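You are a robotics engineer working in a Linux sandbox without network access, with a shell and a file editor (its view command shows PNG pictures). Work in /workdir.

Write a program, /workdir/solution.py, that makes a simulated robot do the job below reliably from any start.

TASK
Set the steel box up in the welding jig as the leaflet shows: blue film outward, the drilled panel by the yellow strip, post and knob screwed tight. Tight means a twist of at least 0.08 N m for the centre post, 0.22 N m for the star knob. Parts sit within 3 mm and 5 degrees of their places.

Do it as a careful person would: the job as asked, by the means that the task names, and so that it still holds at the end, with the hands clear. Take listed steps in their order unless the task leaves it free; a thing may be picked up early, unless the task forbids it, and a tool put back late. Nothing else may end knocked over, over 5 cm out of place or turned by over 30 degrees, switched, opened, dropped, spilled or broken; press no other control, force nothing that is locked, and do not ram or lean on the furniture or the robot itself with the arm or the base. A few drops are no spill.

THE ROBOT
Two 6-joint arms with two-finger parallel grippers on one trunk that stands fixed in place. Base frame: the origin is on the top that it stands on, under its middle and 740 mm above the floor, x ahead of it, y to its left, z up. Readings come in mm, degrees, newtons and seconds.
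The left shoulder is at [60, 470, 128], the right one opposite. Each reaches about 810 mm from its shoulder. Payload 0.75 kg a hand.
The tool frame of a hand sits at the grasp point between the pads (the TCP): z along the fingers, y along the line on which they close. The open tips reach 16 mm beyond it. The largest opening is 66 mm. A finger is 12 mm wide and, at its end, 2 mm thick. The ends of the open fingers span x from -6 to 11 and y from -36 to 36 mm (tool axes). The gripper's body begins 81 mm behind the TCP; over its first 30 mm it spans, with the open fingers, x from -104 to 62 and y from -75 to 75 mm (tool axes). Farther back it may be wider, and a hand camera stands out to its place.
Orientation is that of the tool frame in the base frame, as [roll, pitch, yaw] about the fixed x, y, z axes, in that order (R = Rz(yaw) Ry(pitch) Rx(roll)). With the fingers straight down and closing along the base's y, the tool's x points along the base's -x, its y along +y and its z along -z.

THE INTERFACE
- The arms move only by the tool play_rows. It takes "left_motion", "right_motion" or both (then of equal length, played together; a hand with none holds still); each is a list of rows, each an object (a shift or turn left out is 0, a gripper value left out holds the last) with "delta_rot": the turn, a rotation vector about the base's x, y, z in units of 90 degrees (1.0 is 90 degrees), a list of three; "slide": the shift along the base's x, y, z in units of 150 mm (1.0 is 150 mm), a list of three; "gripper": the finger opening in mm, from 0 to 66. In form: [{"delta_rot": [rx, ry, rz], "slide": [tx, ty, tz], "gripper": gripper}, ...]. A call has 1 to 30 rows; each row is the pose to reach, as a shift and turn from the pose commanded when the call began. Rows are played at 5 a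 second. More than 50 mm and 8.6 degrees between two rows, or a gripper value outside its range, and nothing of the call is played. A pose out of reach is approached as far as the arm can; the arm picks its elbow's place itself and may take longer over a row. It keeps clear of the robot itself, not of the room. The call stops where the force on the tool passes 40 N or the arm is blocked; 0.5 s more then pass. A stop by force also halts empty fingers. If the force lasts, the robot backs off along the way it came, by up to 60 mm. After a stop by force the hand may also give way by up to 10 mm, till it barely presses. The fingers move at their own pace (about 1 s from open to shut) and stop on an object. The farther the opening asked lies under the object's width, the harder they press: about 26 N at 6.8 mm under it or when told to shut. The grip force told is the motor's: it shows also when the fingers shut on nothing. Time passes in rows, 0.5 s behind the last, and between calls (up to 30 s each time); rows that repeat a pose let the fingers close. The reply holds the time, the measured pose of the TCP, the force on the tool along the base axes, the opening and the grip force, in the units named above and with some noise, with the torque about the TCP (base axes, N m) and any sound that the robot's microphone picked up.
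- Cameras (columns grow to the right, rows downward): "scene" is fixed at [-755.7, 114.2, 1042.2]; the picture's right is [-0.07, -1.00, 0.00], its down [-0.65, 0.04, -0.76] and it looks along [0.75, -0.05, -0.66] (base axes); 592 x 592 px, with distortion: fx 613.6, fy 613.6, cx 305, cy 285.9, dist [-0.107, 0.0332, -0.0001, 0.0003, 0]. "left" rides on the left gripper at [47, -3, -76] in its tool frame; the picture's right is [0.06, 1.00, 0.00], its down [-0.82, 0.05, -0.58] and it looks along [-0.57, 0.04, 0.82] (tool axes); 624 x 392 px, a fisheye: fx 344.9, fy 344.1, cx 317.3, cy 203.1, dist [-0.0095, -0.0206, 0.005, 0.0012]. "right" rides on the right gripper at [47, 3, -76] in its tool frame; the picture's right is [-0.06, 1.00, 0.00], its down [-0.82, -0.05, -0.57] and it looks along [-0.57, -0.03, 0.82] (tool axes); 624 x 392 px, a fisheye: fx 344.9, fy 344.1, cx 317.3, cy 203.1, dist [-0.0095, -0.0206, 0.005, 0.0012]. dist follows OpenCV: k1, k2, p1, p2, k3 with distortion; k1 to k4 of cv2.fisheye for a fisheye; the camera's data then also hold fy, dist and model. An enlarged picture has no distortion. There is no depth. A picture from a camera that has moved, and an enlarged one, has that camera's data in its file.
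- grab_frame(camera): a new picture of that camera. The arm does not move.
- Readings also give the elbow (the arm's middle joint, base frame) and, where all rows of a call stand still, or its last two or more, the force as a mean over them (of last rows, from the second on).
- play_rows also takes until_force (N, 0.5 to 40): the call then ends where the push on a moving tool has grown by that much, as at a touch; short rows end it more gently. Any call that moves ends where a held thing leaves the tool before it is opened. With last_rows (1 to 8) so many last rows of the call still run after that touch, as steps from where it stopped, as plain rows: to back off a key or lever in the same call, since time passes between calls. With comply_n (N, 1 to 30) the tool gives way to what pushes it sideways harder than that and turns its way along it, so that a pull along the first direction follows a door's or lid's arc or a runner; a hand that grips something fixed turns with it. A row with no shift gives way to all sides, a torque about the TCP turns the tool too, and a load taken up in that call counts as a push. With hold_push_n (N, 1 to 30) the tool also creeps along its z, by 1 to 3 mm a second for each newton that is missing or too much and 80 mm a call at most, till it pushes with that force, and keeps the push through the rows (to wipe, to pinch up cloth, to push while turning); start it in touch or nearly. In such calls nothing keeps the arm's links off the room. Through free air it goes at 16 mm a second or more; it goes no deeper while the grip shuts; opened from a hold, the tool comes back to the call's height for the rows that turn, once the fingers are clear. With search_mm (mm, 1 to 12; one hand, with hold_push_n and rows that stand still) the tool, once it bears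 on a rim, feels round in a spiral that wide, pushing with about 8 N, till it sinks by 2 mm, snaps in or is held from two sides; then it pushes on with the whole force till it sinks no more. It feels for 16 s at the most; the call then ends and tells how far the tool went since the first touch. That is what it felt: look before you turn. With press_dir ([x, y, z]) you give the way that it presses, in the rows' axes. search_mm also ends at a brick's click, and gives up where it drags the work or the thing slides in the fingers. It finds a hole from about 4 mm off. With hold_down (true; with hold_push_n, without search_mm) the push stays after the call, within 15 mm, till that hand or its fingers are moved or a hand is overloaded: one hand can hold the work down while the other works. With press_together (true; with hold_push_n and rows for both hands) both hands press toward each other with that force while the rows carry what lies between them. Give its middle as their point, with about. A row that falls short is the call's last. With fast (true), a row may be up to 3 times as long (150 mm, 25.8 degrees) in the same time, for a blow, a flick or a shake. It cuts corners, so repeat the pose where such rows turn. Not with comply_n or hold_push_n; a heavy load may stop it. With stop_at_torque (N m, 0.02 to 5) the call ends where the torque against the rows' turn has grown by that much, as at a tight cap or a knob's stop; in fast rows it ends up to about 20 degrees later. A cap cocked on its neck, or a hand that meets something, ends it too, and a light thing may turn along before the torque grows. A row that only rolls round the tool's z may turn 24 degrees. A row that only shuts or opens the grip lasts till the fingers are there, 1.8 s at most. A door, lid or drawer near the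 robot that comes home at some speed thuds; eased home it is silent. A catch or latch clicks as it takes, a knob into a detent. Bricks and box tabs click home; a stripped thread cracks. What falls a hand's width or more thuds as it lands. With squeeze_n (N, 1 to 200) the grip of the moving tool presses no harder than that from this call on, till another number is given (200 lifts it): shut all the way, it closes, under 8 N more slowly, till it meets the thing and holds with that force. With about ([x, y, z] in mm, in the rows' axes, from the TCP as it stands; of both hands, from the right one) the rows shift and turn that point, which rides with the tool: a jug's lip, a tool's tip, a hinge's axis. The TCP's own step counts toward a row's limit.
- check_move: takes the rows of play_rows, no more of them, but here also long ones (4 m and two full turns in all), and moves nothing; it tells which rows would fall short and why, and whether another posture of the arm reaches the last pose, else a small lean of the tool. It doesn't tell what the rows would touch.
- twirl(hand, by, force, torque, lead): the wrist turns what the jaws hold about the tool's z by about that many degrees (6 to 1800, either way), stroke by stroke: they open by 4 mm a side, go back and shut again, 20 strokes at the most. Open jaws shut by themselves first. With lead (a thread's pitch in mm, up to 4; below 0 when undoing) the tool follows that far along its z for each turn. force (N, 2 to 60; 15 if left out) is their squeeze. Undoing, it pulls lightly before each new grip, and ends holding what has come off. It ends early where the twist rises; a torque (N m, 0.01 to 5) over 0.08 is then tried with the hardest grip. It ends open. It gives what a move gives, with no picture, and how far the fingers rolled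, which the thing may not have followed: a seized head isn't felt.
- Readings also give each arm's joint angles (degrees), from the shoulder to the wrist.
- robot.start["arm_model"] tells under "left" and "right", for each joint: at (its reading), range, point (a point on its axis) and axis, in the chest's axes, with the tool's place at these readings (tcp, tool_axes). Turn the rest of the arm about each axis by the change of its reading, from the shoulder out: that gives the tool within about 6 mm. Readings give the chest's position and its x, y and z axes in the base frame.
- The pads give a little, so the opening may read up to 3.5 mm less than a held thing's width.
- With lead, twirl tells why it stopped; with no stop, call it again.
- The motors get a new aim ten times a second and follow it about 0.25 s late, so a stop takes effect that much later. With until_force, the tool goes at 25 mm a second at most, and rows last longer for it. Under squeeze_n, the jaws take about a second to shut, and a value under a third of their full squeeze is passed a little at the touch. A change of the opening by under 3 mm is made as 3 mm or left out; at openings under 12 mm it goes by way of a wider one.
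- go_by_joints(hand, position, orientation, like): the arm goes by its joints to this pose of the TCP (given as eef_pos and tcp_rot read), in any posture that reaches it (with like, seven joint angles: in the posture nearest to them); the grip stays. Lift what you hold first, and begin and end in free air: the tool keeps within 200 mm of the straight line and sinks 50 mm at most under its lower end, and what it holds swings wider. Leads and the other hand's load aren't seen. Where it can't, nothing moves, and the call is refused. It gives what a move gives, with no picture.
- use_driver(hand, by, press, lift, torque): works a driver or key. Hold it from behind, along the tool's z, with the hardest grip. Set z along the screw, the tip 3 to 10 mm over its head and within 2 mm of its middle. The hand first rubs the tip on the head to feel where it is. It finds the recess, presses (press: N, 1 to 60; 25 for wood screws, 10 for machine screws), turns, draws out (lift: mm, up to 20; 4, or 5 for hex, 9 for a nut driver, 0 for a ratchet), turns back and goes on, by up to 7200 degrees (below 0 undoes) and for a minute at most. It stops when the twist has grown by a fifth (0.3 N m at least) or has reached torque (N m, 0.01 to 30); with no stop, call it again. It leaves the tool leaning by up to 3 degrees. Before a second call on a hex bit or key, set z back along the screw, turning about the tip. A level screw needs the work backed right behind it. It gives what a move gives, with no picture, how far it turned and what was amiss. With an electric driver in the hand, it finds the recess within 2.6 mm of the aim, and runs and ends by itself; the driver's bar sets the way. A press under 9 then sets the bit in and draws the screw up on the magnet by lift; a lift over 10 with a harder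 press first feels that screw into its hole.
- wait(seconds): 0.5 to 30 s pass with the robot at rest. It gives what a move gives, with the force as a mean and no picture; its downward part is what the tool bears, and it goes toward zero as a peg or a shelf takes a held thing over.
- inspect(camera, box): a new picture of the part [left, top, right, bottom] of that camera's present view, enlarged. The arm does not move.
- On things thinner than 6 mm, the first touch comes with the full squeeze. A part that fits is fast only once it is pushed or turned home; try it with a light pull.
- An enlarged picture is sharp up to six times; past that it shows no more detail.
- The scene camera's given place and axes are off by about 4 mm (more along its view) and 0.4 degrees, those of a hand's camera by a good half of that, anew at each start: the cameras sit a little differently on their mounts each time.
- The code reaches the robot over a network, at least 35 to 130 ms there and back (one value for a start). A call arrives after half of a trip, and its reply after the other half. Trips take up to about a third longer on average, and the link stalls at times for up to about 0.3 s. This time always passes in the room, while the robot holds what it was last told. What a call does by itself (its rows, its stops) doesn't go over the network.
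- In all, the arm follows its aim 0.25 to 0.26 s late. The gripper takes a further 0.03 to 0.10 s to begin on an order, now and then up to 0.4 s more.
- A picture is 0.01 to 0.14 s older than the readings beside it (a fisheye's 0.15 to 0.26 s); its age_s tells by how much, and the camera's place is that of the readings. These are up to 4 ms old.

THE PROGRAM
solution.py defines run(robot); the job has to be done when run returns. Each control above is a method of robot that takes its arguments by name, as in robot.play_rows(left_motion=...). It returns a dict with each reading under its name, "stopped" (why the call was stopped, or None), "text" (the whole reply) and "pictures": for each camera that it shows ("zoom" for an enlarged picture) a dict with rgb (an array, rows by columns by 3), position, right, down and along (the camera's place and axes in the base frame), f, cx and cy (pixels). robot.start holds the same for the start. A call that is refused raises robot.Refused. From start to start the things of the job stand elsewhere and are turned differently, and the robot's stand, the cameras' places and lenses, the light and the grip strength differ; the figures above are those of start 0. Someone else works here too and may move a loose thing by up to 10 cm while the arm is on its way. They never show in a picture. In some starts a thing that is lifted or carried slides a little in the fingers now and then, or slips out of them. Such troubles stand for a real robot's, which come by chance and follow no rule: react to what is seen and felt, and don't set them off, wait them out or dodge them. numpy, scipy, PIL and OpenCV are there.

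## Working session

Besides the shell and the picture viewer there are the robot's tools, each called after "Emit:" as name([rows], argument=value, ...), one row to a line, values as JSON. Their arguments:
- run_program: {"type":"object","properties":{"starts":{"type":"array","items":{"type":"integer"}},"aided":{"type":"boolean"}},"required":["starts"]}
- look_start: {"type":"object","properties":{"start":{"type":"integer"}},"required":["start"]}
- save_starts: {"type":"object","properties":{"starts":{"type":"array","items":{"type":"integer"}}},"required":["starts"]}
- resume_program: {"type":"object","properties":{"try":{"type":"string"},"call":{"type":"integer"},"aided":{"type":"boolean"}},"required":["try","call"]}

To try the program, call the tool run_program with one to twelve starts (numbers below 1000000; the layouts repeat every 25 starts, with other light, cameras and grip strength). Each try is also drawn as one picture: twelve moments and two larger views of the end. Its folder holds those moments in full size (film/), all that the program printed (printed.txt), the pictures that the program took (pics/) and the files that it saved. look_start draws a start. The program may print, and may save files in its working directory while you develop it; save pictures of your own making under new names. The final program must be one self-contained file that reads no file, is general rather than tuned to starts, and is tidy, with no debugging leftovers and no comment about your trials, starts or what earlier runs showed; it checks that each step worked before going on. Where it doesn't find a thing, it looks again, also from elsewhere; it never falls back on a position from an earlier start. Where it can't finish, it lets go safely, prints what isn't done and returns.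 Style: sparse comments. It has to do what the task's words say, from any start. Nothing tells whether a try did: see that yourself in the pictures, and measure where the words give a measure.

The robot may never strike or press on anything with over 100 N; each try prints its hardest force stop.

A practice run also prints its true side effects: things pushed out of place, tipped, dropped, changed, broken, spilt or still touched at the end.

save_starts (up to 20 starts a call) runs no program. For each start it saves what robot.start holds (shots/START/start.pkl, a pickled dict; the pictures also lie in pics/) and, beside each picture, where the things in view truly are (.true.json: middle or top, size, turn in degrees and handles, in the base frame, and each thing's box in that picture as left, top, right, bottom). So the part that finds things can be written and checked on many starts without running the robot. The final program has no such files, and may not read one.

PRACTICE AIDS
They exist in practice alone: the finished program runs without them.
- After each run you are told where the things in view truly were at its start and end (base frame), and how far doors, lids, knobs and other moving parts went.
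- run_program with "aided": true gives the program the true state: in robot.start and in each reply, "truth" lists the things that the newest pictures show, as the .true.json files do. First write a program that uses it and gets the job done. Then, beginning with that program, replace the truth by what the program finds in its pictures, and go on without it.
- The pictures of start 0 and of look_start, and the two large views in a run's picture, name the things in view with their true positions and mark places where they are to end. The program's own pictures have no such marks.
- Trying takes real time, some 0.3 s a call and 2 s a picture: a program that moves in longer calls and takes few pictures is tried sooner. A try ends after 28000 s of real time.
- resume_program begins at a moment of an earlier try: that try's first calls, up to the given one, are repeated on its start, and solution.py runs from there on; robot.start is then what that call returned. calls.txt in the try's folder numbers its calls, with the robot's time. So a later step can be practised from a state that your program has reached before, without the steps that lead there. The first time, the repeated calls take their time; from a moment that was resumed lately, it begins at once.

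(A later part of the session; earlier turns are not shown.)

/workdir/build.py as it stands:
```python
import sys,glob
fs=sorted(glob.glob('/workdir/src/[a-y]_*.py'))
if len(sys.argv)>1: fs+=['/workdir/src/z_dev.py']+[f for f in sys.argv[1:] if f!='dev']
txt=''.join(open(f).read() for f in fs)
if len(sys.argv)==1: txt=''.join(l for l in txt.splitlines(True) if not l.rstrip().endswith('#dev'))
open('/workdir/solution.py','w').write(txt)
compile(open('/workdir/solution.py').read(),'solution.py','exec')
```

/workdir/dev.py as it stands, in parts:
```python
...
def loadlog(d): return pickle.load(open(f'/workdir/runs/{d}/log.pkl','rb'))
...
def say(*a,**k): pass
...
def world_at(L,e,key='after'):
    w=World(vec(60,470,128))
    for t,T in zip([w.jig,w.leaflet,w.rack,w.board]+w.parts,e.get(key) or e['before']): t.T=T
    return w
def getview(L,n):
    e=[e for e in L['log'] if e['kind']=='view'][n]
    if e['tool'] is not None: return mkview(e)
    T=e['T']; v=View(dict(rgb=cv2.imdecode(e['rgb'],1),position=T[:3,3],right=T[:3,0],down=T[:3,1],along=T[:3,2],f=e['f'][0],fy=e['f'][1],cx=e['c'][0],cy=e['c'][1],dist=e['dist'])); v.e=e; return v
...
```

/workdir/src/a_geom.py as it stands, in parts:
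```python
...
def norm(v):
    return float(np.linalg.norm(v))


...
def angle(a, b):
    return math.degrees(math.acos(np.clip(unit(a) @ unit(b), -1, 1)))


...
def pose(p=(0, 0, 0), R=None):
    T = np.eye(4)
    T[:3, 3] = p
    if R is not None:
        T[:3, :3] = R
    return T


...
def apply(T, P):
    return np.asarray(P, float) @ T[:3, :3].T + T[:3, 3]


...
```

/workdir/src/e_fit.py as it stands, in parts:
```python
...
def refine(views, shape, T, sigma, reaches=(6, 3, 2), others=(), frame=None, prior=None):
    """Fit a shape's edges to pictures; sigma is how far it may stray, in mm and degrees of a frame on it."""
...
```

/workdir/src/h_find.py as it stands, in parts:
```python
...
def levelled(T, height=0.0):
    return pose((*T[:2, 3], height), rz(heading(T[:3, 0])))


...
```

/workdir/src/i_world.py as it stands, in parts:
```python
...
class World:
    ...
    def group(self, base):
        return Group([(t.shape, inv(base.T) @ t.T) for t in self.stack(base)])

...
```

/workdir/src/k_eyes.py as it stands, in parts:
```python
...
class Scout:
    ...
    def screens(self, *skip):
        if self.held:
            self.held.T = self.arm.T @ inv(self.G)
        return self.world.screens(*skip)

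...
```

```bash
cd /workdir; grep -h "BOLD" runs/03[0-9]*/say.txt runs/04*/say.txt | cut -c1-150 | sort -k4 | head -60; echo; for d in runs/04*; do grep -H "^[0-9]* v[0-9]* plan" $d/say.txt | awk '{q=$(NF-3); if (q+0<45) print}' | cut -c1-170; done
```

```text
662 v84 plan cover(31,-166,13.5 t1 y126) cost 11.0 width 24 opening 40 lean 65 BOLD 0.5 [-75.6 77.9 27.7 -67.4 77.4 101.0]
773 v104 plan cover(32,-166,14.8 t1 y126) cost 10.7 width 24 opening 40 lean 65 BOLD 0.5 [-75.3 77.5 28.5 -67.4 77.4 101.6]
328 v28 plan slotted block(-10,185,12.4 t0 y-118) cost 13.9 width 18 opening 34 lean 49 BOLD 6.0 [-73.3 10.2 145.2 -85.0 44.1 151.6]
312 v28 plan slotted block(-10,186,12.8 t0 y-118) cost 13.9 width 18 opening 52 lean 55 BOLD 5.0 [-72.7 14.9 144.7 -91.4 48.9 159.1]
299 v28 plan slotted block(-11,185,12.5 t0 y-118) cost 13.9 width 18 opening 52 lean 55 BOLD 5.0 [-73.1 15.2 144.5 -91.8 48.6 159.3]
339 v28 plan slotted block(-11,186,12.3 t0 y-118) cost 13.9 width 18 opening 52 lean 55 BOLD 5.0 [-73.2 15.3 144.5 -92.2 48.5 159.5]
323 v28 plan slotted block(-12,143,13.0 t0 y59) cost 11.6 width 18 opening 34 lean 45 BOLD 6.0 [-73.5 16.1 131.4 -79.0 44.3 -42.8]
333 v29 plan slotted block(-12,143,13.2 t0 y59) cost 11.6 width 18 opening 34 lean 45 BOLD 6.0 [-73.5 16.1 131.4 -78.7 44.4 -43.2]
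325 v28 plan slotted block(-13,144,13.1 t0 y59) cost 11.6 width 18 opening 34 lean 45 BOLD 6.0 [-73.7 16.1 131.5 -79.1 44.5 -42.5]
321 v28 plan slotted block(-14,144,13.6 t0 y59) cost 11.6 width 18 opening 34 lean 45 BOLD 6.0 [-73.6 15.8 131.6 -78.8 44.5 -43.0]
512 v46 plan slotted block(-5,229,13.7 t1 y134) cost 10.8 width 56 opening 66 lean 45 BOLD 1.5 [-67.7 3.4 152.8 -81.0 41.0 -36.8]
512 v46 plan slotted block(-5,229,13.7 t1 y134) cost 10.9 width 18 opening 34 lean 55 BOLD 3.5 [-75.3 32.8 112.0 -28.8 83.5 156.2]
489 v47 plan slotted block(-5,229,14.0 t1 y134) cost 10.8 width 18 opening 34 lean 55 BOLD 3.5 [-75.2 32.8 112.1 -29.0 83.7 156.2]
470 v47 plan slotted block(-5,229,14.1 t1 y134) cost 10.7 width 56 opening 66 lean 45 BOLD 1.5 [-67.7 3.5 152.7 -80.9 41.1 -37.0]
470 v47 plan slotted block(-5,229,14.1 t1 y134) cost 10.9 width 18 opening 34 lean 55 BOLD 3.5 [-75.3 32.8 112.1 -28.7 83.5 156.1]
480 v48 plan slotted block(-6,230,12.9 t0 y134) cost 11.1 width 18 opening 52 lean 47 BOLD 5.0 [-73.8 24.7 120.1 -32.6 73.3 149.9]
480 v48 plan slotted block(-6,230,12.9 t0 y134) cost 9.5 width 56 opening 66 lean 40 BOLD 1.5 [-73.3 -0.3 151.4 -73.2 35.2 -50.4]
395 v37 plan slotted block(69,178,8.7 t9 y94) cost 10.7 width 18 opening 34 lean 31 BOLD 5.0 [-73.8 2.4 140.8 -56.0 17.8 -85.0]
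317 v28 plan slotted block(82,81,10.8 t11 y109) cost 10.9 width 18 opening 52 lean 33 BOLD 5.0 [-74.8 45.3 75.0 -19.1 89.1 -25.3]
296 v28 plan slotted block(83,81,10.4 t9 y109) cost 10.8 width 18 opening 52 lean 32 BOLD 5.0 [-75.0 44.5 75.7 -18.4 87.9 -26.1]
907 v102 plan star knob(140,87,12.6 t179 y-105) cost 5.7 width 40 opening 56 lean 48 BOLD 1.0 [-55.0 29.8 113.2 -68.5 53.4 129.7]
831 v98 plan star knob(140,87,12.8 t179 y-105) cost 5.7 width 40 opening 56 lean 48 BOLD 1.0 [-55.0 29.8 113.0 -68.0 53.5 129.2]
869 v100 plan star knob(141,87,12.4 t180 y-105) cost 5.7 width 40 opening 56 lean 47 BOLD 1.0 [-55.0 29.6 113.2 -68.4 53.0 129.3]
980 v106 plan star knob(141,87,12.4 t180 y-105) cost 5.7 width 40 opening 56 lean 47 BOLD 1.0 [-55.0 29.7 113.1 -68.3 53.1 129.5]
1018 v108 plan star knob(141,87,12.4 t180 y-105) cost 5.7 width 40 opening 56 lean 47 BOLD 1.0 [-55.1 29.6 113.3 -68.6 53.0 129.7]
1055 v110 plan star knob(141,87,12.6 t179 y-105) cost 5.7 width 40 opening 56 lean 47 BOLD 1.0 [-55.0 29.7 113.0 -68.1 53.3 129.1]
944 v104 plan star knob(141,87,12.6 t179 y-105) cost 5.7 width 40 opening 56 lean 48 BOLD 1.0 [-54.9 29.7 113.2 -68.4 53.3 129.5]
1092 v112 plan star knob(141,88,12.7 t180 y-105) cost 5.7 width 40 opening 56 lean 47 BOLD 1.0 [-54.9 29.6 113.2 -68.4 53.1 129.5]
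1127 v114 plan star knob(142,87,12.4 t179 y-105) cost 5.7 width 40 opening 56 lean 48 BOLD 1.0 [-54.9 29.7 113.3 -68.8 53.1 129.7]
738 v97 plan star knob(193,7,11.5 t180 y-60) cost 5.7 width 40 opening 56 lean 34 BOLD 1.0 [-59.1 45.0 78.1 -39.6 62.4 -67.2]
878 v108 plan star knob(201,-21,12.0 t179 y120) cost 5.7 width 40 opening 56 lean 42 BOLD 1.0 [-57.6 51.9 68.8 -45.7 68.2 -64.7]
835 v99 plan star knob(224,18,11.2 t179 y-45) cost 5.7 width 40 opening 56 lean 47 BOLD 1.0 [-51.5 44.0 86.3 -54.8 62.3 119.7]
889 v106 plan star knob(468,369,11.0 t180 y-4) cost 5.7 width 40 opening 56 lean 30 BOLD 1.0 [1.1 36.3 91.7 -35.9 59.2 -62.6]
945 v111 plan star knob(469,368,11.5 t180 y-60) cost 5.7 width 40 opening 56 lean 29 BOLD 1.0 [0.9 35.1 93.5 -36.6 56.4 -65.7]
872 v105 plan star knob(469,368,11.6 t180 y-60) cost 5.6 width 40 opening 56 lean 30 BOLD 1.0 [0.9 35.0 93.7 -37.0 56.4 -65.3]
960 v112 plan star knob(469,369,11.1 t179 y2) cost 5.6 width 40 opening 56 lean 30 BOLD 1.0 [1.3 34.7 94.7 -38.2 55.1 -65.2]
763 v96 plan star knob(654,269,11.9 t0 y-4) cost 2.6 width 40 opening 56 lean 19 BOLD 0.0 [-16.7 60.0 42.8 -3.4 57.1 -155.3]
1127 v130 plan star knob(701,211,17.5 t90 y11) cost 10.7 width 19 opening 35 lean 57 BOLD 2.7 [-7.7 76.6 25.6 -60.5 63.1 86.2]
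870 v100 plan washer(772,228,4.1 t1 y-40) cost 11.8 width 30 opening 46 lean 58 BOLD 0.9 [-12.6 77.0 26.9 -49.0 30.0 62.3]
814 v99 plan washer(773,227,4.4 t0 y0) cost 10.7 width 30 opening 46 lean 57 BOLD 0.9 [-12.7 77.8 24.9 -46.8 30.9 59.9]
710 v94 plan washer(776,223,4.4 t0 y0) cost 11.6 width 30 opening 46 lean 57 BOLD 0.9 [-13.0 79.6 21.5 -44.5 32.1 57.2]
799 v99 plan washer(777,225,4.4 t0 y0) cost 11.6 width 30 opening 46 lean 57 BOLD 0.9 [-12.8 79.5 21.7 -44.9 32.3 57.4]

runs/040_start21/say.txt:58 v17 plan centre post(740,410,68.4 t0 y-0) cost 3.2 width 16 opening 32 lean 37  [-6.1 59.7 39.7 4.2 44.1 -9.4]
runs/040_start21/say.txt:1052 v124 plan washer(751,553,4.4 t0 y-0) cost 5.5 width 30 opening 46 lean 37  [8.3 65.8 38.5 -8.7 39.1 12.0]
runs/040_start21/say.txt:1127 v130 plan star knob(701,211,17.5 t90 y11) cost 10.7 width 19 opening 35 lean 57 BOLD 2.7 [-7.7 76.6 25.6 -60.5 63.1 86.2]
runs/040_start24/say.txt:58 v17 plan centre post(613,337,68.6 t0 y0) cost 1.5 width 16 opening 32 lean 7  [-13.6 54.0 42.9 3.1 77.8 3.5]
runs/040_start24/say.txt:254 v23 plan purge ring(736,364,6.4 t0 y0) cost 5.1 width 42 opening 58 lean 37  [-7.6 62.6 44.5 -4.8 37.9 14.4]
runs/040_start49/say.txt:57 v17 plan centre post(613,337,68.8 t0 y0) cost 1.5 width 16 opening 32 lean 7  [-13.6 53.8 43.2 3.1 77.7 3.6]
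runs/040_start49/say.txt:255 v23 plan purge ring(735,364,6.4 t0 y0) cost 5.1 width 42 opening 58 lean 37  [-7.6 62.5 44.8 -4.7 37.8 14.4]
runs/040_start6/say.txt:269 v25 plan purge ring(820,408,6.4 t0 y-0) cost 10.2 width 42 opening 58 lean 52  [-6.1 79.0 19.4 14.4 29.4 -13.4]
runs/040_start6/say.txt:691 v89 plan cover(120,-203,13.7 t0 y76) cost 6.8 width 24 opening 40 lean 44  [-73.8 73.7 26.5 -38.9 62.2 -106.5]
runs/041_start75/say.txt:717 v97 plan washer(773,347,4.4 t0 y-0) cost 7.1 width 30 opening 46 lean 45  [-4.9 72.9 28.1 -28.3 38.8 42.7]
runs/041_start76/say.txt:58 v17 plan centre post(690,477,67.6 t0 y0) cost 2.2 width 16 opening 32 lean 22  [3.0 56.7 40.9 -7.2 59.5 -159.8]
runs/041_start76/say.txt:750 v96 plan washer(699,668,4.4 t0 y-0) cost 4.7 width 30 opening 46 lean 30  [17.6 63.8 39.6 -1.1 44.9 3.1]
runs/041_start77/say.txt:60 v17 plan centre post(644,371,68.8 t0 y-0) cost 1.6 width 16 opening 32 lean 14  [-9.0 53.4 44.6 -4.0 69.2 8.4]
runs/041_start77/say.txt:735 v89 plan cover(162,-162,14.5 t1 y131) cost 4.8 width 24 opening 40 lean 30  [-73.6 63.7 36.8 -28.7 63.4 61.2]
runs/041_start77/say.txt:796 v96 plan washer(712,476,4.4 t0 y-0) cost 4.2 width 30 opening 46 lean 22  [2.8 64.6 36.3 -9.5 59.5 -157.4]
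runs/041_start78/say.txt:58 v17 plan centre post(643,304,68.9 t0 y-0) cost 1.8 width 16 opening 32 lean 14  [-15.9 57.3 37.5 0.2 69.6 -1.9]
runs/041_start78/say.txt:773 v104 plan cover(32,-166,14.8 t1 y126) cost 10.7 width 24 opening 40 lean 65 BOLD 0.5 [-75.3 77.5 28.5 -67.4 77.4 101.6]
runs/041_start79/say.txt:67 v17 plan centre post(625,499,68.3 t0 y0) cost 1.4 width 16 opening 32 lean 7  [3.2 53.0 44.6 -2.7 75.1 4.6]
runs/041_start80/say.txt:812 v87 plan cover(232,-122,13.2 t0 y165) cost 3.4 width 24 opening 40 lean 15  [-72.0 60.3 39.5 -10.0 65.2 -156.6]
runs/041_start80/say.txt:867 v94 plan washer(673,488,4.4 t0 y-0) cost 3.4 width 30 opening 46 lean 15  [1.8 61.1 40.6 -5.0 63.2 5.5]
runs/041_start80/say.txt:915 v98 plan star knob(673,304,11.8 t0 y50) cost 2.5 width 40 opening 56 lean 22  [-11.4 61.4 40.4 -17.1 58.7 -142.9]
runs/041_start82/say.txt:60 v17 plan centre post(625,416,68.3 t1 y-0) cost 1.5 width 16 opening 32 lean 7  [-5.6 53.8 43.1 3.5 74.5 -0.8]
runs/041_start82/say.txt:666 v84 plan cover(201,-162,12.1 t1 y79) cost 4.2 width 24 opening 40 lean 29  [-70.8 64.8 36.7 -21.0 58.2 -121.4]
runs/041_start82/say.txt:705 v91 plan washer(681,482,4.4 t0 y-0) cost 3.5 width 30 opening 46 lean 15  [2.7 62.5 38.2 -1.7 63.5 -155.9]
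runs/041_start82/say.txt:763 v96 plan star knob(654,269,11.9 t0 y-4) cost 2.6 width 40 opening 56 lean 19 BOLD 0.0 [-16.7 60.0 42.8 -3.4 57.1 -155.3]
runs/041_start83/say.txt:58 v17 plan centre post(627,474,68.1 t0 y0) cost 1.5 width 16 opening 32 lean 7  [0.4 53.7 43.4 -0.1 76.5 -4.9]
runs/041_start84/say.txt:61 v17 plan centre post(710,456,68.1 t0 y-0) cost 2.5 width 16 opening 32 lean 29  [-1.5 56.2 43.5 1.3 47.4 -4.2]
runs/041_start84/say.txt:809 v100 plan cover(158,-146,13.5 t0 y70) cost 4.5 width 24 opening 40 lean 30  [-71.9 66.1 33.3 -28.5 67.5 -107.2]
runs/041_start84/say.txt:856 v107 plan washer(729,318,4.4 t0 y0) cost 5.1 width 30 opening 46 lean 30  [-15.1 68.0 31.8 10.0 47.8 158.4]
runs/041_start84/say.txt:865 v108 plan washer(728,317,9.4 t23 y2) cost 3.0 width 30 opening 46 lean 37  [-12.8 62.6 44.4 -0.6 32.2 -0.6]
runs/041_start84/say.txt:874 v109 plan washer(728,318,4.8 t0 y1) cost 5.1 width 30 opening 46 lean 30  [-15.3 68.1 31.6 11.0 48.4 156.6]
runs/041_start84/say.txt:882 v110 plan washer(728,317,8.2 t18 y-2) cost 3.3 width 30 opening 46 lean 33  [-14.9 65.1 38.4 9.6 41.1 159.9]
runs/041_start84/say.txt:886 v111 plan washer(728,317,9.1 t24 y-2) cost 3.1 width 30 opening 46 lean 31  [-14.1 66.2 35.3 5.9 44.5 162.9]
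runs/041_start85/say.txt:60 v17 plan centre post(633,404,68.8 t0 y-0) cost 1.7 width 16 opening 32 lean 7  [-6.3 56.3 38.5 0.5 79.9 7.6]
runs/041_start85/say.txt:653 v93 plan cover(145,-178,13.5 t0 y5) cost 5.2 width 24 opening 40 lean 37  [-73.0 67.2 35.6 -33.6 62.3 -110.8]
runs/041_start86/say.txt:66 v17 plan centre post(700,477,69.2 t0 y-0) cost 2.4 width 16 opening 32 lean 22  [-1.5 59.0 36.2 4.4 69.0 159.7]
runs/041_start86/say.txt:273 v23 plan purge ring(780,529,6.4 t0 y-0) cost 6.1 width 42 opening 58 lean 45  [1.8 69.3 34.7 14.5 38.6 -25.6]
runs/041_start86/say.txt:672 v84 plan cover(228,-183,14.2 t0 y136) cost 4.6 width 24 opening 40 lean 30  [-70.7 68.4 29.2 -20.2 63.9 -142.7]
runs/041_start86/say.txt:741 v91 plan washer(782,303,4.4 t0 y0) cost 7.5 width 30 opening 46 lean 52  [-12.8 70.4 36.7 -8.3 26.3 5.0]
runs/041_start87/say.txt:56 v17 plan centre post(685,458,68.6 t0 y-0) cost 2.2 width 16 opening 32 lean 22  [1.2 54.9 44.0 -7.4 59.6 -159.1]
runs/041_start87/say.txt:709 v84 plan cover(225,-181,13.5 t0 y113) cost 4.5 width 24 opening 40 lean 29  [-71.8 65.8 33.8 -15.4 53.9 -145.9]
runs/042_start88/say.txt:671 v84 plan cover(167,-169,13.2 t0 y108) cost 4.9 width 24 opening 40 lean 29  [-74.1 63.0 39.9 -24.2 56.9 -126.1]
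runs/042_start88/say.txt:769 v95 plan star knob(645,273,11.9 t0 y-0) cost 2.0 width 40 opening 56 lean 14  [-17.6 62.5 36.6 -4.1 66.7 14.7]
runs/042_start89/say.txt:58 v17 plan centre post(724,457,68.7 t1 y-0) cost 2.7 width 16 opening 32 lean 29  [-1.2 60.1 35.9 -0.4 54.7 -3.0]
runs/042_start89/say.txt:696 v84 plan cover(242,-186,13.9 t0 y149) cost 4.5 width 24 opening 40 lean 30  [-71.1 67.3 30.8 -13.7 54.5 -156.4]
runs/042_start89/say.txt:735 v88 plan cover(242,-184,14.2 t0 y149) cost 4.5 width 24 opening 40 lean 30  [-71.2 66.6 32.1 -13.5 53.8 -156.8]
runs/042_start89/say.txt:851 v99 plan star knob(757,289,11.9 t180 y13) cost 6.6 width 40 opening 56 lean 44  [-14.0 67.8 37.9 -4.7 30.0 3.8]
runs/042_start90/say.txt:65 v17 plan centre post(733,425,67.5 t0 y-0) cost 3.2 width 16 opening 32 lean 29  [-4.4 64.0 28.9 1.2 56.2 -1.2]
runs/042_start90/say.txt:295 v25 plan purge ring(739,488,6.4 t0 y-0) cost 6.0 width 42 opening 58 lean 37  [-4.5 66.3 37.2 26.3 46.7 -43.9]
runs/042_start90/say.txt:708 v86 plan cover(217,-126,12.8 t0 y92) cost 3.5 width 24 opening 40 lean 22  [-69.3 60.1 42.0 -20.2 62.5 -121.2]
runs/042_start92/say.txt:58 v17 plan centre post(652,427,69.9 t0 y-0) cost 1.6 width 16 opening 32 lean 14  [-4.5 53.7 43.8 1.5 67.1 -3.3]
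runs/042_start92/say.txt:773 v92 plan cover(274,-168,15.0 t0 y155) cost 4.5 width 24 opening 40 lean 29  [-71.7 64.9 34.9 1.6 49.9 -0.2]
runs/042_start92/say.txt:814 v99 plan washer(773,227,4.4 t0 y0) cost 10.7 width 30 opening 46 lean 57 BOLD 0.9 [-12.7 77.8 24.9 -46.8 30.9 59.9]
runs/042_start92/say.txt:870 v100 plan washer(772,228,4.1 t1 y-40) cost 11.8 width 30 opening 46 lean 58 BOLD 0.9 [-12.6 77.0 26.9 -49.0 30.0 62.3]
runs/042_start93/say.txt:60 v17 plan centre post(730,425,68.9 t0 y0) cost 3.0 width 16 opening 32 lean 29  [-4.6 62.3 31.9 5.4 57.3 -2.7]
runs/042_start93/say.txt:700 v87 plan cover(196,-183,14.9 t1 y74) cost 4.7 width 24 opening 40 lean 30  [-73.2 65.8 35.5 -16.6 56.1 -136.7]
runs/042_start93/say.txt:750 v94 plan washer(644,508,4.5 t1 y-0) cost 3.0 width 30 opening 46 lean 8  [3.8 59.8 42.5 1.9 71.0 6.8]
runs/042_start94/say.txt:64 v17 plan centre post(665,468,68.2 t0 y0) cost 1.8 width 16 opening 32 lean 15  [-0.3 56.3 39.4 1.9 70.2 -2.6]
runs/042_start94/say.txt:687 v91 plan washer(710,328,4.4 t0 y0) cost 4.6 width 30 opening 46 lean 30  [-11.9 62.2 42.7 -0.3 46.0 1.9]
runs/042_start95/say.txt:59 v17 plan centre post(663,502,69.2 t1 y0) cost 1.8 width 16 opening 32 lean 15  [3.5 56.5 39.2 -5.6 68.1 2.9]
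runs/042_start95/say.txt:807 v98 plan washer(674,453,16.5 t0 y0) cost 3.4 width 30 opening 46 lean 15  [-1.7 60.3 40.0 -3.6 63.0 -2.8]
runs/042_start97/say.txt:63 v18 plan centre post(631,471,68.3 t0 y0) cost 1.5 width 16 opening 32 lean 7  [0.0 54.5 42.0 2.1 77.6 1.4]
runs/042_start97/say.txt:280 v24 plan purge ring(780,372,6.4 t0 y0) cost 6.2 width 42 opening 58 lean 45  [-6.0 70.2 33.2 -10.0 34.1 18.1]
runs/042_start97/say.txt:406 v39 plan slotted block(330,-22,12.5 t0 y-49) cost 3.5 width 56 opening 66 lean 7  [-59.6 59.6 42.2 -5.0 78.6 -98.1]
runs/042_start97/say.txt:728 v92 plan washer(759,579,4.4 t0 y-0) cost 5.8 width 30 opening 46 lean 37  [10.8 68.5 34.0 -8.0 42.4 -162.3]
runs/042_start97/say.txt:779 v97 plan star knob(654,315,11.9 t180 y2) cost 4.0 width 40 opening 56 lean 15  [-13.5 61.7 39.5 -2.1 65.9 17.3]
runs/042_start98/say.txt:278 v23 plan purge ring(745,316,6.4 t0 y-0) cost 5.5 width 42 opening 58 lean 37  [-12.3 67.4 35.2 1.0 40.5 6.7]
```

```bash
cd /workdir; grep -h "TROUBLE" runs/04*/say.txt runs/03[5-9]*/say.txt | cut -d' ' -f3- | sort | uniq -c | sort -rn; ls -d runs/04* runs/03[5-9]* | wc -l; grep -B8 -A6 "was missed" runs/04*/say.txt runs/03[5-9]*/say.txt | grep -E "plan|at grip|missed|TRUTH" | cut -c1-200
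```

```text
     40 TROUBLE the cover cannot be taken where it lies
     13 TROUBLE the short panel is not where it was seen
     13 TROUBLE the short panel is not to be found
     12 TROUBLE the washer cannot be taken where it lies
     12 TROUBLE the star knob cannot be taken where it lies
     11 TROUBLE the short panel does not go home
     11 TROUBLE the centre post cannot be taken where it lies
     10 TROUBLE the arm was stopped on its way
      9 TROUBLE there is no way to the place of the slotted block
      7 TROUBLE the cover does not go home
      5 TROUBLE the purge ring cannot be taken where it lies
      5 TROUBLE the arm was stopped
      4 TROUBLE the slotted block does not show in the fingers
      3 TROUBLE the washer was missed
      3 TROUBLE the star knob does not go in
      3 TROUBLE the slotted block does not come free
      2 TROUBLE the slotted block was missed
      2 TROUBLE the short panel does not come free
      2 TROUBLE the drilled panel does not go home
      2 TROUBLE helper the hand's camera does not show the jig and the fingers well enough
      1 TROUBLE there is no way to the place of the washer
      1 TROUBLE there is no way to the place of the cover
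      1 TROUBLE the washer does not go home
      1 TROUBLE the star knob was missed
      1 TROUBLE the star knob does not go home
      1 TROUBLE the short panel does not show in the fingers
      1 TROUBLE the purge ring was missed
      1 TROUBLE the purge ring does not come free
      1 TROUBLE the long panel does not come free
      1 TROUBLE the cover does not come free
      1 TROUBLE the centre post does not go home
      1 TROUBLE not in place star knob
      1 TROUBLE not in place slotted block
      1 TROUBLE not in place drilled panel
      1 TROUBLE not in place centre post
67
runs/040_start6/say.txt-240 v23 plan purge ring(732,366,6.4 t0 y0) cost 5.1 width 42 opening 58 lean 37  [-7.5 61.5 46.6 -3.6 34.9 11.4]
runs/040_start6/say.txt-259 v24 at grip [0.5 -0.2 -1.1 0.0 0.0 0.2]
runs/040_start6/say.txt:263 v24 TROUBLE the purge ring was missed
runs/040_start6/say.txt-266 v24 plan purge ring(731,366,6.4 t0 y-15) cost 5.1 width 42 opening 58 lean 37  [-10.9 61.5 46.7 15.8 35.3 -19.2]
runs/040_start6/say.txt-   TRUTH purge ring [822.0 428.0 7.0] y-112 t0
runs/041_start79/say.txt-327 v28 plan slotted block(94,270,15.5 t0 y56) cost 5.6 width 18 opening 34 lean 30  [-50.2 -7.9 146.0 -47.4 42.9 109.2]
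runs/041_start79/say.txt-345 v29 at grip [-0.6 -0.1 0.0 -0.2 -0.4 -0.7]
runs/041_start79/say.txt:348 v29 TROUBLE the slotted block was missed
runs/041_start79/say.txt-352 v29 plan slotted block(137,111,14.5 t0 y3) cost 3.4 width 18 opening 34 lean 30  [-63.1 33.7 92.9 -31.1 69.9 -50.0]
runs/041_start79/say.txt-   TRUTH slotted block [31.0 307.0 14.0] y-124 t0
runs/042_start92/say.txt-814 v99 plan washer(773,227,4.4 t0 y0) cost 10.7 width 30 opening 46 lean 57 BOLD 0.9 [-12.7 77.8 24.9 -46.8 30.9 59.9]
runs/042_start92/say.txt-864 v100 at grip [-0.2 -0.8 -1.7 -0.2 0.2 0.1]
runs/042_start92/say.txt:867 v100 TROUBLE the washer was missed
runs/042_start92/say.txt-870 v100 plan washer(772,228,4.1 t1 y-40) cost 11.8 width 30 opening 46 lean 58 BOLD 0.9 [-12.6 77.0 26.9 -49.0 30.0 62.3]
runs/042_start92/say.txt-   TRUTH thrust washer [789.0 221.0 5.0] y39 t0
runs/035_start33/say.txt-744 v99 plan washer(614,647,4.4 t0 y-0) cost 3.0 width 30 opening 46 lean 7  [16.3 59.0 43.9 3.9 71.3 144.9]
runs/035_start33/say.txt-770 v100 at grip [0.8 -0.1 0.4 -0.4 0.1 -0.1]
runs/035_start33/say.txt:773 v100 TROUBLE the washer was missed
runs/035_start33/say.txt-776 v100 plan washer(614,647,5.1 t0 y-135) cost 3.0 width 30 opening 46 lean 7  [19.5 59.5 42.8 -4.4 72.4 -149.6]
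runs/035_start33/say.txt-   TRUTH thrust washer [685.0 647.0 5.0] y122 t0
runs/035_start36/say.txt-777 v99 plan washer(783,301,4.4 t0 y-0) cost 7.6 width 30 opening 46 lean 52  [-12.8 71.1 35.9 -6.6 26.6 3.6]
runs/035_start36/say.txt-791 v100 at grip [-0.5 -0.3 -0.8 0.1 1.1 0.1]
runs/035_start36/say.txt:794 v100 TROUBLE the washer was missed
runs/035_start36/say.txt-798 v100 plan washer(787,301,5.1 t1 y-15) cost 7.9 width 30 opening 46 lean 53  [-16.9 73.6 30.8 28.7 32.9 -40.2]
runs/035_start36/say.txt-   TRUTH thrust washer [731.0 216.0 5.0] y105 t0
runs/037_start50/say.txt-765 v101 plan star knob(523,202,11.9 t180 y42) cost 3.0 width 40 opening 56 lean 0  [-30.1 53.6 53.5 -0.2 71.7 -159.8]
runs/037_start50/say.txt-791 v102 at grip [-0.4 -0.2 -0.1 0.1 0.2 -0.5]
runs/037_start50/say.txt:795 v102 TROUBLE the star knob was missed
runs/037_start50/say.txt-798 v102 plan star knob(523,200,12.0 t179 y-140) cost 3.1 width 40 opening 56 lean 7  [-29.2 48.7 62.9 -2.9 60.2 -156.0]
runs/037_start50/say.txt-   TRUTH star knob [458.0 158.0 12.0] y160 t180
runs/038_start23/say.txt-387 v38 plan slotted block(406,116,12.2 t0 y-139) cost 3.4 width 18 opening 34 lean 30  [-33.8 48.1 67.4 -26.2 75.5 117.4]
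runs/038_start23/say.txt-402 v39 at grip [-0.6 -0.5 0.4 0.6 -1.0 -0.9]
runs/038_start23/say.txt:405 v39 TROUBLE the slotted block was missed
runs/038_start23/say.txt-408 v39 plan slotted block(226,374,13.7 t0 y74) cost 3.4 width 18 opening 34 lean 29  [-53.0 9.4 129.3 30.1 63.8 -141.7]
runs/038_start23/say.txt-   TRUTH slotted block [347.0 67.0 14.0] y54 t0
```

```bash
cd /workdir; python3 sv.py 042_start92 "[100,101]" "cols=2"; cat sv.py | head -40
```

```text
from dev import *
kw=eval('dict('+(sys.argv[3] if len(sys.argv)>3 else '')+')')
showviews(sys.argv[1],eval(sys.argv[2]),**kw)
```

View /tmp/a.png

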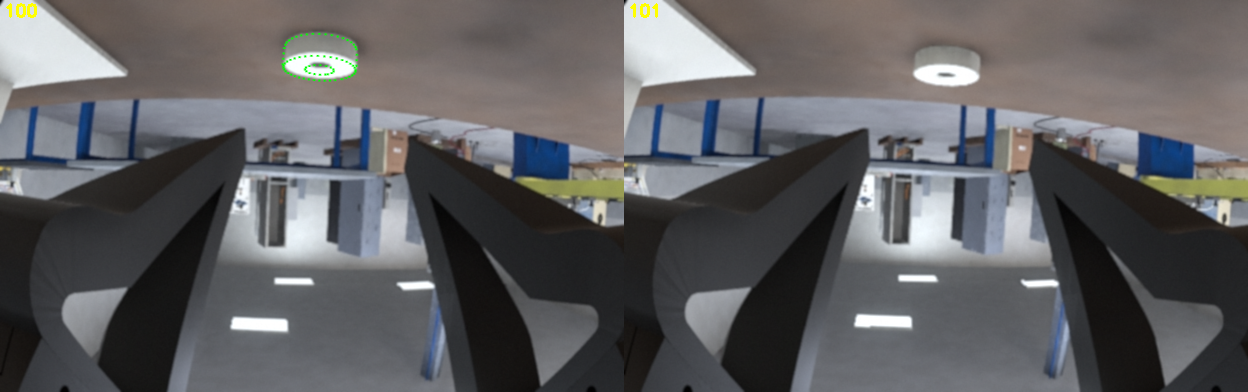

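```bash
cd /workdir; python3 build.py dev; sed -n 1,200p dev.py; cat src/e_fit.py
```

```text
import glob,json,pickle,sys,os
from PIL import Image
for _f in sorted(glob.glob('/workdir/src/[a-y]_*.py')): exec(compile(open(_f).read(),_f,'exec'))
np.set_printoptions(precision=2,suppress=True,linewidth=200)
def loadpic(f):
    d=json.load(open(f.replace('.png','.json'))); d['rgb']=np.array(Image.open(f).convert('RGB')); return d
def save(f,im): Image.fromarray(im).save(f)
def draw(view,items,scale=1,others=()):
    im=cv2.resize(view.rgb,None,fx=scale,fy=scale,interpolation=cv2.INTER_CUBIC)
    cs,_=cv2.findContours((~view.free).astype(np.uint8),cv2.RETR_LIST,cv2.CHAIN_APPROX_SIMPLE)
    cv2.drawContours(im,[(c*scale).astype(np.int32) for c in cs],-1,(0,120,255),1)
    for it in items:
        sh,T=it[:2]; col=it[2] if len(it)>2 else (0,255,0)
        _,uv,n=outline(view,sh,T,others)
        for u in uv:
            x,y=np.round((u+0.5)*scale-0.5).astype(int); im[max(y,0):y+1+(scale>1),max(x,0):x+1+(scale>1)]=col
    return im
def grid(ims,cols,f):
    h=max(i.shape[0] for i in ims);w=max(i.shape[1] for i in ims); rows=(len(ims)+cols-1)//cols
    W=np.zeros((h*rows,w*cols,3),np.uint8)
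    for k,i in enumerate(ims): W[h*(k//cols):h*(k//cols)+i.shape[0],w*(k%cols):w*(k%cols)+i.shape[1]]=i
    save(f,W)
def bundle(build,p,obs,free,iters=4,reach=2.5,sigma=(20,20,20,5,5,5),damp=2.0):
    p=dict(p)
    for it in range(iters):
        sh=build(p); alt=[build({**p,k:p[k]+1e-3}) for k in free]
        H=np.eye(len(free))*damp; g=np.zeros(len(free)); shares=[]
        for o in obs:
            v,T=o[:2]; oth=o[2] if len(o)>2 else ()
            f=refine([v],sh,T,sigma,(3,2),oth); T=o[1]=f.T; shares.append(f.share)
            P,uv,n=outline(v,sh,T,oth)
            if len(P)<10: continue
            off,st=edge_offsets(v,uv,n,reach)
            w=np.clip((st-v.grain)/(3*v.grain),0,1)*np.maximum(1-(off/(reach*1.1))**2,0)**2; k=w.argmax(1); i=np.arange(len(P)); w=w[i,k]; off=off[i,k]
            sl=np.stack([((v.project(apply(T,P+0.05*e))-uv)*n).sum(1)/0.05 for e in np.eye(3)],1); Jp=np.hstack([sl,np.cross(P,sl)*np.pi/180])
            cols=[]
            for a in alt:
                P2,uv2,_=outline(v,a,T,oth)
                if len(P2)!=len(P) or np.abs(P2-P).max()>0.05:
                    j=((P[:,None]-P2[None])**2).sum(2).argmin(1); ok=np.abs(P2[j]-P).max(1)<0.05
                    cols.append(((uv2[j]-uv)*n).sum(1)/1e-3*ok)
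                else: cols.append(((uv2-uv)*n).sum(1)/1e-3)
            Jk=np.stack(cols,1); A=Jp.T@(Jp*w[:,None])+np.diag(1/np.square(sigma)); B=Jp.T@(Jk*w[:,None]); Ai=np.linalg.inv(A)
            H+=Jk.T@(Jk*w[:,None])-B.T@Ai@B; g+=Jk.T@(w*off)-B.T@Ai@(Jp.T@(w*off))
        d=np.linalg.solve(H,g)
        for k,x in zip(free,d): p[k]+=x
        print(it,round(np.mean(shares),3),{k:round(float(p[k]),2) for k in free})
    return p
def qof(r,side='left'):
    j=r[side+'_joint angles']; g=-1 if side=='left' else 1
    return vec(g*j[0],j[1]+CRANK,j[3]-CRANK,g*j[4],j[5],g*j[6])
def mkview(e):
    T=e['T']; v=View(dict(rgb=cv2.imdecode(e['rgb'],1),position=T[:3,3],right=T[:3,0],down=T[:3,1],along=T[:3,2],f=e['f'][0],fy=e['f'][1],cx=e['c'][0],cy=e['c'][1],dist=e['dist'],model='fisheye' if e['fisheye'] else ''))
    v.q,v.tool,v.given,v.opening,v.tag,v.t,v.e=e['q'],e['tool'],e['given'],e['opening'],e['tag'],e['t'],e; v.mask_fingers(v.tool,v.opening+1.2*(e['load']>0)); return v
def loadlog(d): return pickle.load(open(f'/workdir/runs/{d}/log.pkl','rb'))
def views(L,tag=""): return [mkview(e) for e in L['log'] if e['kind']=='view' and e['tag'].startswith(tag)]
def recal(L,vs):
    m=Calibration(vec(60,470,128)); m.x=L['x']; m.mount=L['mount']
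    for v in vs:
        v.tool=m.tool(v.q,v.e['load']); v.T=v.tool@m.camera(v.given); v.mask_fingers(v.tool,v.opening)
    return vs
def over(view,items,size=400,others=(),box=None):
    x0,y0,w,h=box or (0,0,view.w,view.h); k=size/w
    im=cv2.resize(np.ascontiguousarray(view.rgb[y0:y0+h,x0:x0+w]),None,fx=k,fy=k,interpolation=cv2.INTER_AREA if k<1 else cv2.INTER_CUBIC)
    for it in items:
        _,uv,n=outline(view,it[0],it[1],others)
        for u in uv: cv2.circle(im,tuple(int(a) for a in ((u-(x0,y0)+.5)*k-.5)*8),5,it[2] if len(it)>2 else (0,255,0),-1,cv2.LINE_AA,3)
    return im

def recal(L,vs):
    if 'newx' not in L:
        m=Calibration(vec(60,470,128)); m.mount=L['mount']; m.origin=shifted(L['jig'],Z*(FEET-L['jig'][2,3])); m.x=L['x'].copy(); m.x[30:]=0
        if L['jig'][2,3]<1:
            jig=make_jig()
            for v in views(L,'calib')[3:]+views(L,'survey'):
                f=refine([v],jig,L['jig'],LOOSE,(8,6,4,3,2))
                if f.share>.68 and f.count>150: m.learn(v.q,0,v,f)
        L['newx']=m
    m=L['newx']
    for v in vs:
        v.tool=m.tool(v.q,v.e['load']); v.T=v.tool@m.camera(v.given); v.mask_fingers(v.tool,v.opening)
    return vs

def say(*a,**k): pass
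def keep(*a,**k): pass
import types
def world_at(L,e,key='after'):
    w=World(vec(60,470,128))
    for t,T in zip([w.jig,w.leaflet,w.rack,w.board]+w.parts,e.get(key) or e['before']): t.T=T
    return w
def getview(L,n):
    e=[e for e in L['log'] if e['kind']=='view'][n]
    if e['tool'] is not None: return mkview(e)
    T=e['T']; v=View(dict(rgb=cv2.imdecode(e['rgb'],1),position=T[:3,3],right=T[:3,0],down=T[:3,1],along=T[:3,2],f=e['f'][0],fy=e['f'][1],cx=e['c'][0],cy=e['c'][1],dist=e['dist'])); v.e=e; return v
def showviews(d,ns,size=624,cols=2,plain=False,box=None):
    L=loadlog(d); ims=[]
    for n in ns:
        v=getview(L,n); w=world_at(L,v.e); bx=box or (0,0,v.w,v.h); k=size/bx[2]
        im=over(v,[],size,box=bx)
        if not plain:
          for t in w.known(w.trunk):
            _,uv,_=outline(v,t.shape,t.T,w.screens(t))
            for u in uv[::2]: cv2.circle(im,tuple(int(a) for a in ((u-bx[:2]+.5)*k-.5)*8),4,(0,255,0) if isinstance(t,Part) else (255,0,255),-1,cv2.LINE_AA,3)
        cv2.putText(im,str(n),(4,16),0,.55,(255,255,0),2); ims.append(im)
    grid(ims,cols,'/tmp/a.png')
TAG=['']
def goodbad(v,shape,T,size,box,others=()):
    im=over(v,[],size,box=box); k=size/box[2]
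    P,uv,n=outline(v,shape,T,others); off,st=edge_offsets(v,uv,n,2)
    near=max(1.1,0.3*v.f[0]/norm(T[:3,3]-v.T[:3,3]))
    ok=((np.abs(off)<near)&(st>v.grain*1.5)).any(1)
    for u,g in zip(uv,ok): cv2.circle(im,tuple(int(a) for a in ((u-box[:2]+.5)*k-.5)*8),12,(0,255,0) if g else (0,200,255),-1,cv2.LINE_AA,3)
    return im
def heldview(d,n):
    L=loadlog(d); v=getview(L,n); w=world_at(L,v.e); return v,w,w.parts[v.e['held']]


def sample(image, uv):
    flat = uv.reshape(-1, 2).astype(np.float32)
    pad = -len(flat) % 1024
    grid = np.vstack([flat, np.zeros((pad, 2), np.float32)]).reshape(-1, 1024, 2)
    out = cv2.remap(image, grid, None, cv2.INTER_LINEAR, borderMode=cv2.BORDER_REPLICATE)
    return out.reshape((-1,) + image.shape[2:])[:len(flat)].reshape(uv.shape[:-1] + image.shape[2:])


def screened(P, eye, others, grow):
    hidden = np.zeros(len(P), bool)
    for shape, T in others:
        hidden |= shape.hides(apply(inv(T), P), apply(inv(T), eye), grow)
    return hidden


class Group:
    """Shapes that keep their poses to one another."""

    round = False

    def __init__(self, members):
        self.members = members

    def seen_from(self, eye):
        points, directions = [], []
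        for k, (shape, T) in enumerate(self.members):
            P, D = shape.seen_from(apply(inv(T), eye))
            P = apply(T, P)
            keep = ~screened(P, eye, self.members[:k] + self.members[k + 1:], 0.5)
            points.append(P[keep])
            directions.append(D[keep] @ T[:3, :3].T)
        return np.vstack(points), np.vstack(directions)


def outline(view, shape, T, others=()):
    """Edge points of a shape that the picture can show: model points, pixels and their normals."""
    eye = view.T[:3, 3]
    P, D = shape.seen_from(apply(inv(T), eye))
    W = apply(T, P)
    uv = view.project(W)
    along = view.project(apply(T, P + 0.2 * D)) - uv
    keep = view.inside(uv, 3) & ((W - eye) @ view.T[:3, 2] > 5)
    keep &= np.linalg.norm(along, axis=1) > 0.04 * view.f[0] / np.linalg.norm(W - eye, axis=1)
    keep[keep] = view.past_fingers(W[keep], uv[keep])
    keep[keep] = ~screened(W[keep], eye, [*others, *view.screens], 1.2)
    along = unit(along[keep])
    return P[keep], uv[keep], np.stack([-along[:, 1], along[:, 0]], 1)


def edge_offsets(view, uv, normals, reach):
    """Up to three edges across each point: offsets in pixels and strengths."""
    t = np.arange(-reach - 1.5, reach + 1.51, 0.5)
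    along = np.stack([normals[:, 1], -normals[:, 0]], 1)
    grid = uv[:, None] + t[None, :, None] * normals[:, None]
    profile = sum(sample(view.lab, grid + k * along[:, None]) for k in (-1.2, 0, 1.2)) / 3
    g = np.linalg.norm(profile[:, 4:] - profile[:, :-4], axis=2) / 2
    a, b, c = g[:, :-2], g[:, 1:-1], g[:, 2:]
    peak = np.where((b > a) & (b >= c) & (b > 0.3 * g.max(1, keepdims=True)), b, 0)
    where = t[3:-3] + 0.25 * (a - c) / np.minimum(a - 2 * b + c, -1e-6)
    best = np.argsort(-peak, 1)[:, :3]
    return np.take_along_axis(where, best, 1), np.take_along_axis(peak, best, 1)


def nudged(T, x):
    return T @ pose(x[:3], rot(x[3:]))


def deviation(T, ref):
    D = inv(ref) @ T
    return np.concatenate([D[:3, 3], rotvec(D[:3, :3])])


class Fit:
    def __init__(self, T, share=0.0, count=0, info=None):
        self.T, self.share, self.count = T, share, count
        self.info = np.zeros((6, 6)) if info is None else info
        self.score = count * (2 - 1 / share) if share else -1e6


def refine(views, shape, T, sigma, reaches=(6, 3, 2), others=(), frame=None, prior=None):
    """Fit a shape's edges to pictures; sigma is how far it may stray, in mm and degrees of a frame on it."""
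    prior = T if prior is None else prior
    F = np.eye(4) if frame is None else inv(prior) @ frame
    A = np.kron(np.eye(2), F[:3, :3].T)
    A[:3, 3:] = F[:3, :3].T @ np.radians(np.cross(np.eye(3), F[:3, 3])).T
    stiff = A.T @ np.diag(1 / np.square(np.array(sigma, float))) @ A
    stiff[5, 5] += 1e4 * shape.round
    fit = Fit(T)
    for reach in reaches:
        found = []
        for view in views:
            P, uv, normals = outline(view, shape, T, others)
            if len(P):
                found.append((view, P, uv, normals) + edge_offsets(view, uv, normals, reach))
        if sum(len(f[1]) for f in found) < 8:
            return Fit(T)
        for width in (1.0, 0.7, 0.5, 0.4):
            width = max(1.1, width * reach)
            info, pull, good, total = np.zeros((6, 6)), np.zeros(6), 0, 0
            for view, P, uv, normals, offsets, strength in found:
                now = view.project(apply(T, P))
                slope = np.stack([((view.project(apply(T, P + 0.05 * e)) - now) * normals).sum(1) / 0.05
                                  for e in np.eye(3)], 1)
                J = np.hstack([slope, np.cross(P, slope) * np.pi / 180])
                miss = offsets - ((now - uv) * normals).sum(1)[:, None]
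                trust = np.clip((strength - view.grain) / (3 * view.grain), 0, 1)
                weight = trust * np.maximum(1 - (miss / (1.5 * width)) ** 2, 0) ** 2
                pick = np.arange(len(P)), weight.argmax(1)
                w, miss = weight[pick], miss[pick]
                info += J.T @ (J * w[:, None])
                pull += J.T @ (w * miss)
                near = max(1.1, 0.3 * view.f[0] / norm(T[:3, 3] - view.T[:3, 3]))
                good += int(((w > 0.1) & (np.abs(miss) < near)).sum())
                total += len(P)
            T = nudged(T, np.linalg.solve(info + stiff, pull - stiff @ deviation(T, prior)))
            fit = Fit(T, good / total, good, info)
    return fit


def edge_scores(view, uv, normals, blur):
    """How well the picture's edges run along the given ones; the last but one axis is averaged."""
    t = sample(view.tensor(blur), uv)
    nx, ny = normals[..., 0], normals[..., 1]
    return (t[..., 0] * (nx * nx - ny * ny) + t[..., 1] * 2 * nx * ny).mean(-1)


def best_shift(view, shape, T, reach, others=(), blur=1.5):
    """The shift in the picture at which the shape's edges match best: (score, from, to)."""
    _, uv, normals = outline(view, shape, T, others)
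    if len(uv) < 8:
        return -1.0, view.c, view.c
    thin = slice(None, None, 1 + len(uv) // 250)
    steps = np.arange(-reach, reach + 0.1, blur)
    shifts = np.stack(np.meshgrid(steps, steps), -1).reshape(-1, 2)
    scores = edge_scores(view, uv[thin] + shifts[:, None], normals[thin], blur)
    k = int(scores.argmax())
    return float(scores[k]), uv.mean(0), uv.mean(0) + shifts[k]


def search(view, shape, T, reach, yaws=(0,), others=(), about=None):
    """For each turn about the vertical, the best level shift within reach: (score, pose), best first."""
    scale = view.f[0] / norm(T[:3, 3] - view.T[:3, 3])
    blur = min((1.2, 1.8, 2.7, 4, 6), key=lambda b: abs(b - reach * scale / 14))
    steps = np.arange(-reach, reach + 0.01, blur / scale)
    shifts = np.stack(np.meshgrid(steps, steps), -1).reshape(-1, 2)
    found = []
    for yaw in yaws:
        U = turned(T, rz(yaw), about)
        P, uv, normals = outline(view, shape, U, others)
        if len(P) >= 12:
            thin = slice(None, None, 1 + len(P) // 200)
            W = apply(U, P[thin])
            slope = np.stack([view.project(W + e) - uv[thin] for e in (X, Y)])
            scores = edge_scores(view, uv[thin] + np.tensordot(shifts, slope, 1), normals[thin], blur)
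            k = int(scores.argmax())
            found.append((float(scores[k]), shifted(U, vec(*shifts[k], 0))))
    return sorted(found, key=lambda f: -f[0])


def swing(view, T, start, end):
    """The pose turned about the camera, so that one pixel goes to another."""
    a, b = view.rays(np.array([start, end])) @ view.T[:3, :3].T
    return turned(T, between(a, b), view.T[:3, 3])


def best(fits):
    return max(fits, key=lambda f: f.score, default=Fit(np.eye(4)))
```

```bash
cd /workdir; cat > t77.py <<'E'
from dev import *
for d,n in (('042_start92',100),('042_start92',101),('033_start17',95),('035_start42',100),('041_start75',None),('041_start86',None),('040_start6',None),('035_start36',100)):
    L=loadlog(d)
    if n is None:
        lines=open(f'runs/{d}/say.txt').read().splitlines()
        k=[i for i,l in enumerate(lines) if 'plan washer' in l and i][0]
        n=int([l for l in lines[k:] if 'review washer' in l][0].split()[1][1:])
    v=getview(L,n); w=world_at(L,v.e); p=w.washer; oth=w.screens(p)
    T=p.T if p.T is not None else world_at(L,v.e,'before').washer.T
    ray=apply(T,p.middle)-v.T[:3,3]
    print(d,n,'elev %.0f dist %.0f'%(90-angle(ray,-Z),norm(ray)),'kept',T[:3,3])
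    for sig in ((8,8,0.12,.3,.3,9),(8,8,1.5,.3,.3,9),(8,8,8,.3,.3,9)):
        f=refine([v],p.shape,levelled(T,T[2,3]),sig,(8,5,3,2,2,2),oth,pose(apply(T,p.middle)))
        print('   ',sig[2],f.T[:3,3],round(f.share,2),f.count)
E
python3 t77.py; grep -n "def make_disc" -A14 src/d_parts.py
```

```text
042_start92 100 elev 22 dist 145 kept [773.22 226.57  -0.58]
    0.12 [771.16 228.32  -0.76] 0.65 102
    1.5 [774.32 226.    -2.22] 0.85 134
    8 [774.39 225.95  -2.26] 0.86 135
042_start92 101 elev 22 dist 147 kept [771.83 227.98  -0.92]
    0.12 [773.24 225.6   -0.92] 0.16 25
    1.5 [778.9  222.87  -5.66] 0.22 34
    8 [781.18 221.12  -6.69] 0.22 35
033_start17 95 elev 23 dist 152 kept [775.73 223.01  -0.62]
    0.12 [775.92 224.67  -0.56] 0.9 142
    1.5 [775.52 225.01  -0.33] 0.9 141
    8 [775.51 225.02  -0.32] 0.9 141
035_start42 100 elev 22 dist 152 kept [776.97 225.26  -0.63]
    0.12 [775.82 226.09  -0.64] 0.83 130
    1.5 [775.94 225.98  -0.71] 0.83 130
    8 [775.95 225.97  -0.71] 0.83 130
73:def make_disc(outer, mouth, height):
74-    s = Shape(1.2, True)
75-    s.rod(0, 0, outer, 0.65, height - 0.65, (False, False))
76-    for level, face in ((0, -Z), (height, Z)):
77-        s.circle(Z * level - 0.3 * face, outer - 0.3, face, 1)
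78-        s.circle(Z * level, mouth, face)
79-    return s
80-
81-
82-def make_knob():
83-    s = Shape(1.2)
84-    radii = 18.1 + 1.9 * np.cos(np.radians(np.arange(0, 360, 4)) * 6)
85-    s.prism(radial(radii - 0.3), 11.5, 23.7)
86-    s.walls.append((radial(radii), 12.3, 23))
87-    s.rod(0, 0, 9.55, 0, 11.2, (True, False))Traceback (most recent call last):
  File "/workdir/t77.py", line 3, in <module>
    L=loadlog(d)
  File "/workdir/dev.py", line 55, in loadlog
    def loadlog(d): return pickle.load(open(f'/workdir/runs/{d}/log.pkl','rb'))
                                       ~~~~^^^^^^^^^^^^^^^^^^^^^^^^^^^^^^^^^^^
FileNotFoundError: [Errno 2] No such file or directory: '/workdir/runs/041_start75/log.pkl'
```

```bash
cd /workdir; cat > t78.py <<'E'
import glob,re,math
rows=[]
for f in sorted(glob.glob('runs/*/say.txt')):
    lines=open(f).read().splitlines()
    for i,l in enumerate(lines):
        m=re.match(r'\s+TRUTH (.*) \[(\S+) (\S+) (\S+)\]',l)
        if m:
            x,y,z=map(float,m.groups()[1:])
            d=math.hypot(x-60,y-470)
            if d>715: rows.append((round(d),f.split('/')[1],m.group(1),x,y,z))
for r in sorted(set(rows))[::-1][:50]: print(r)
E
python3 t78.py
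```

```text
(770, '042_start92', 'thrust washer', 789.0, 221.0, 5.0)
(763, '040_start6', 'purge ring', 822.0, 428.0, 7.0)
(722, '038_start24', 'top cover', 77.0, -252.0, 15.0)
(720, '038_start24', 'top cover', 78.0, -250.0, 15.0)
(718, '038_start49', 'top cover', 78.0, -248.0, 15.0)
(718, '038_start24', 'top cover', 79.0, -248.0, 15.0)
(717, '035_start36', 'thrust washer', 731.0, 216.0, 5.0)
(716, '038_start49', 'top cover', 79.0, -246.0, 15.0)
(716, '038_start24', 'top cover', 79.0, -246.0, 15.0)
```

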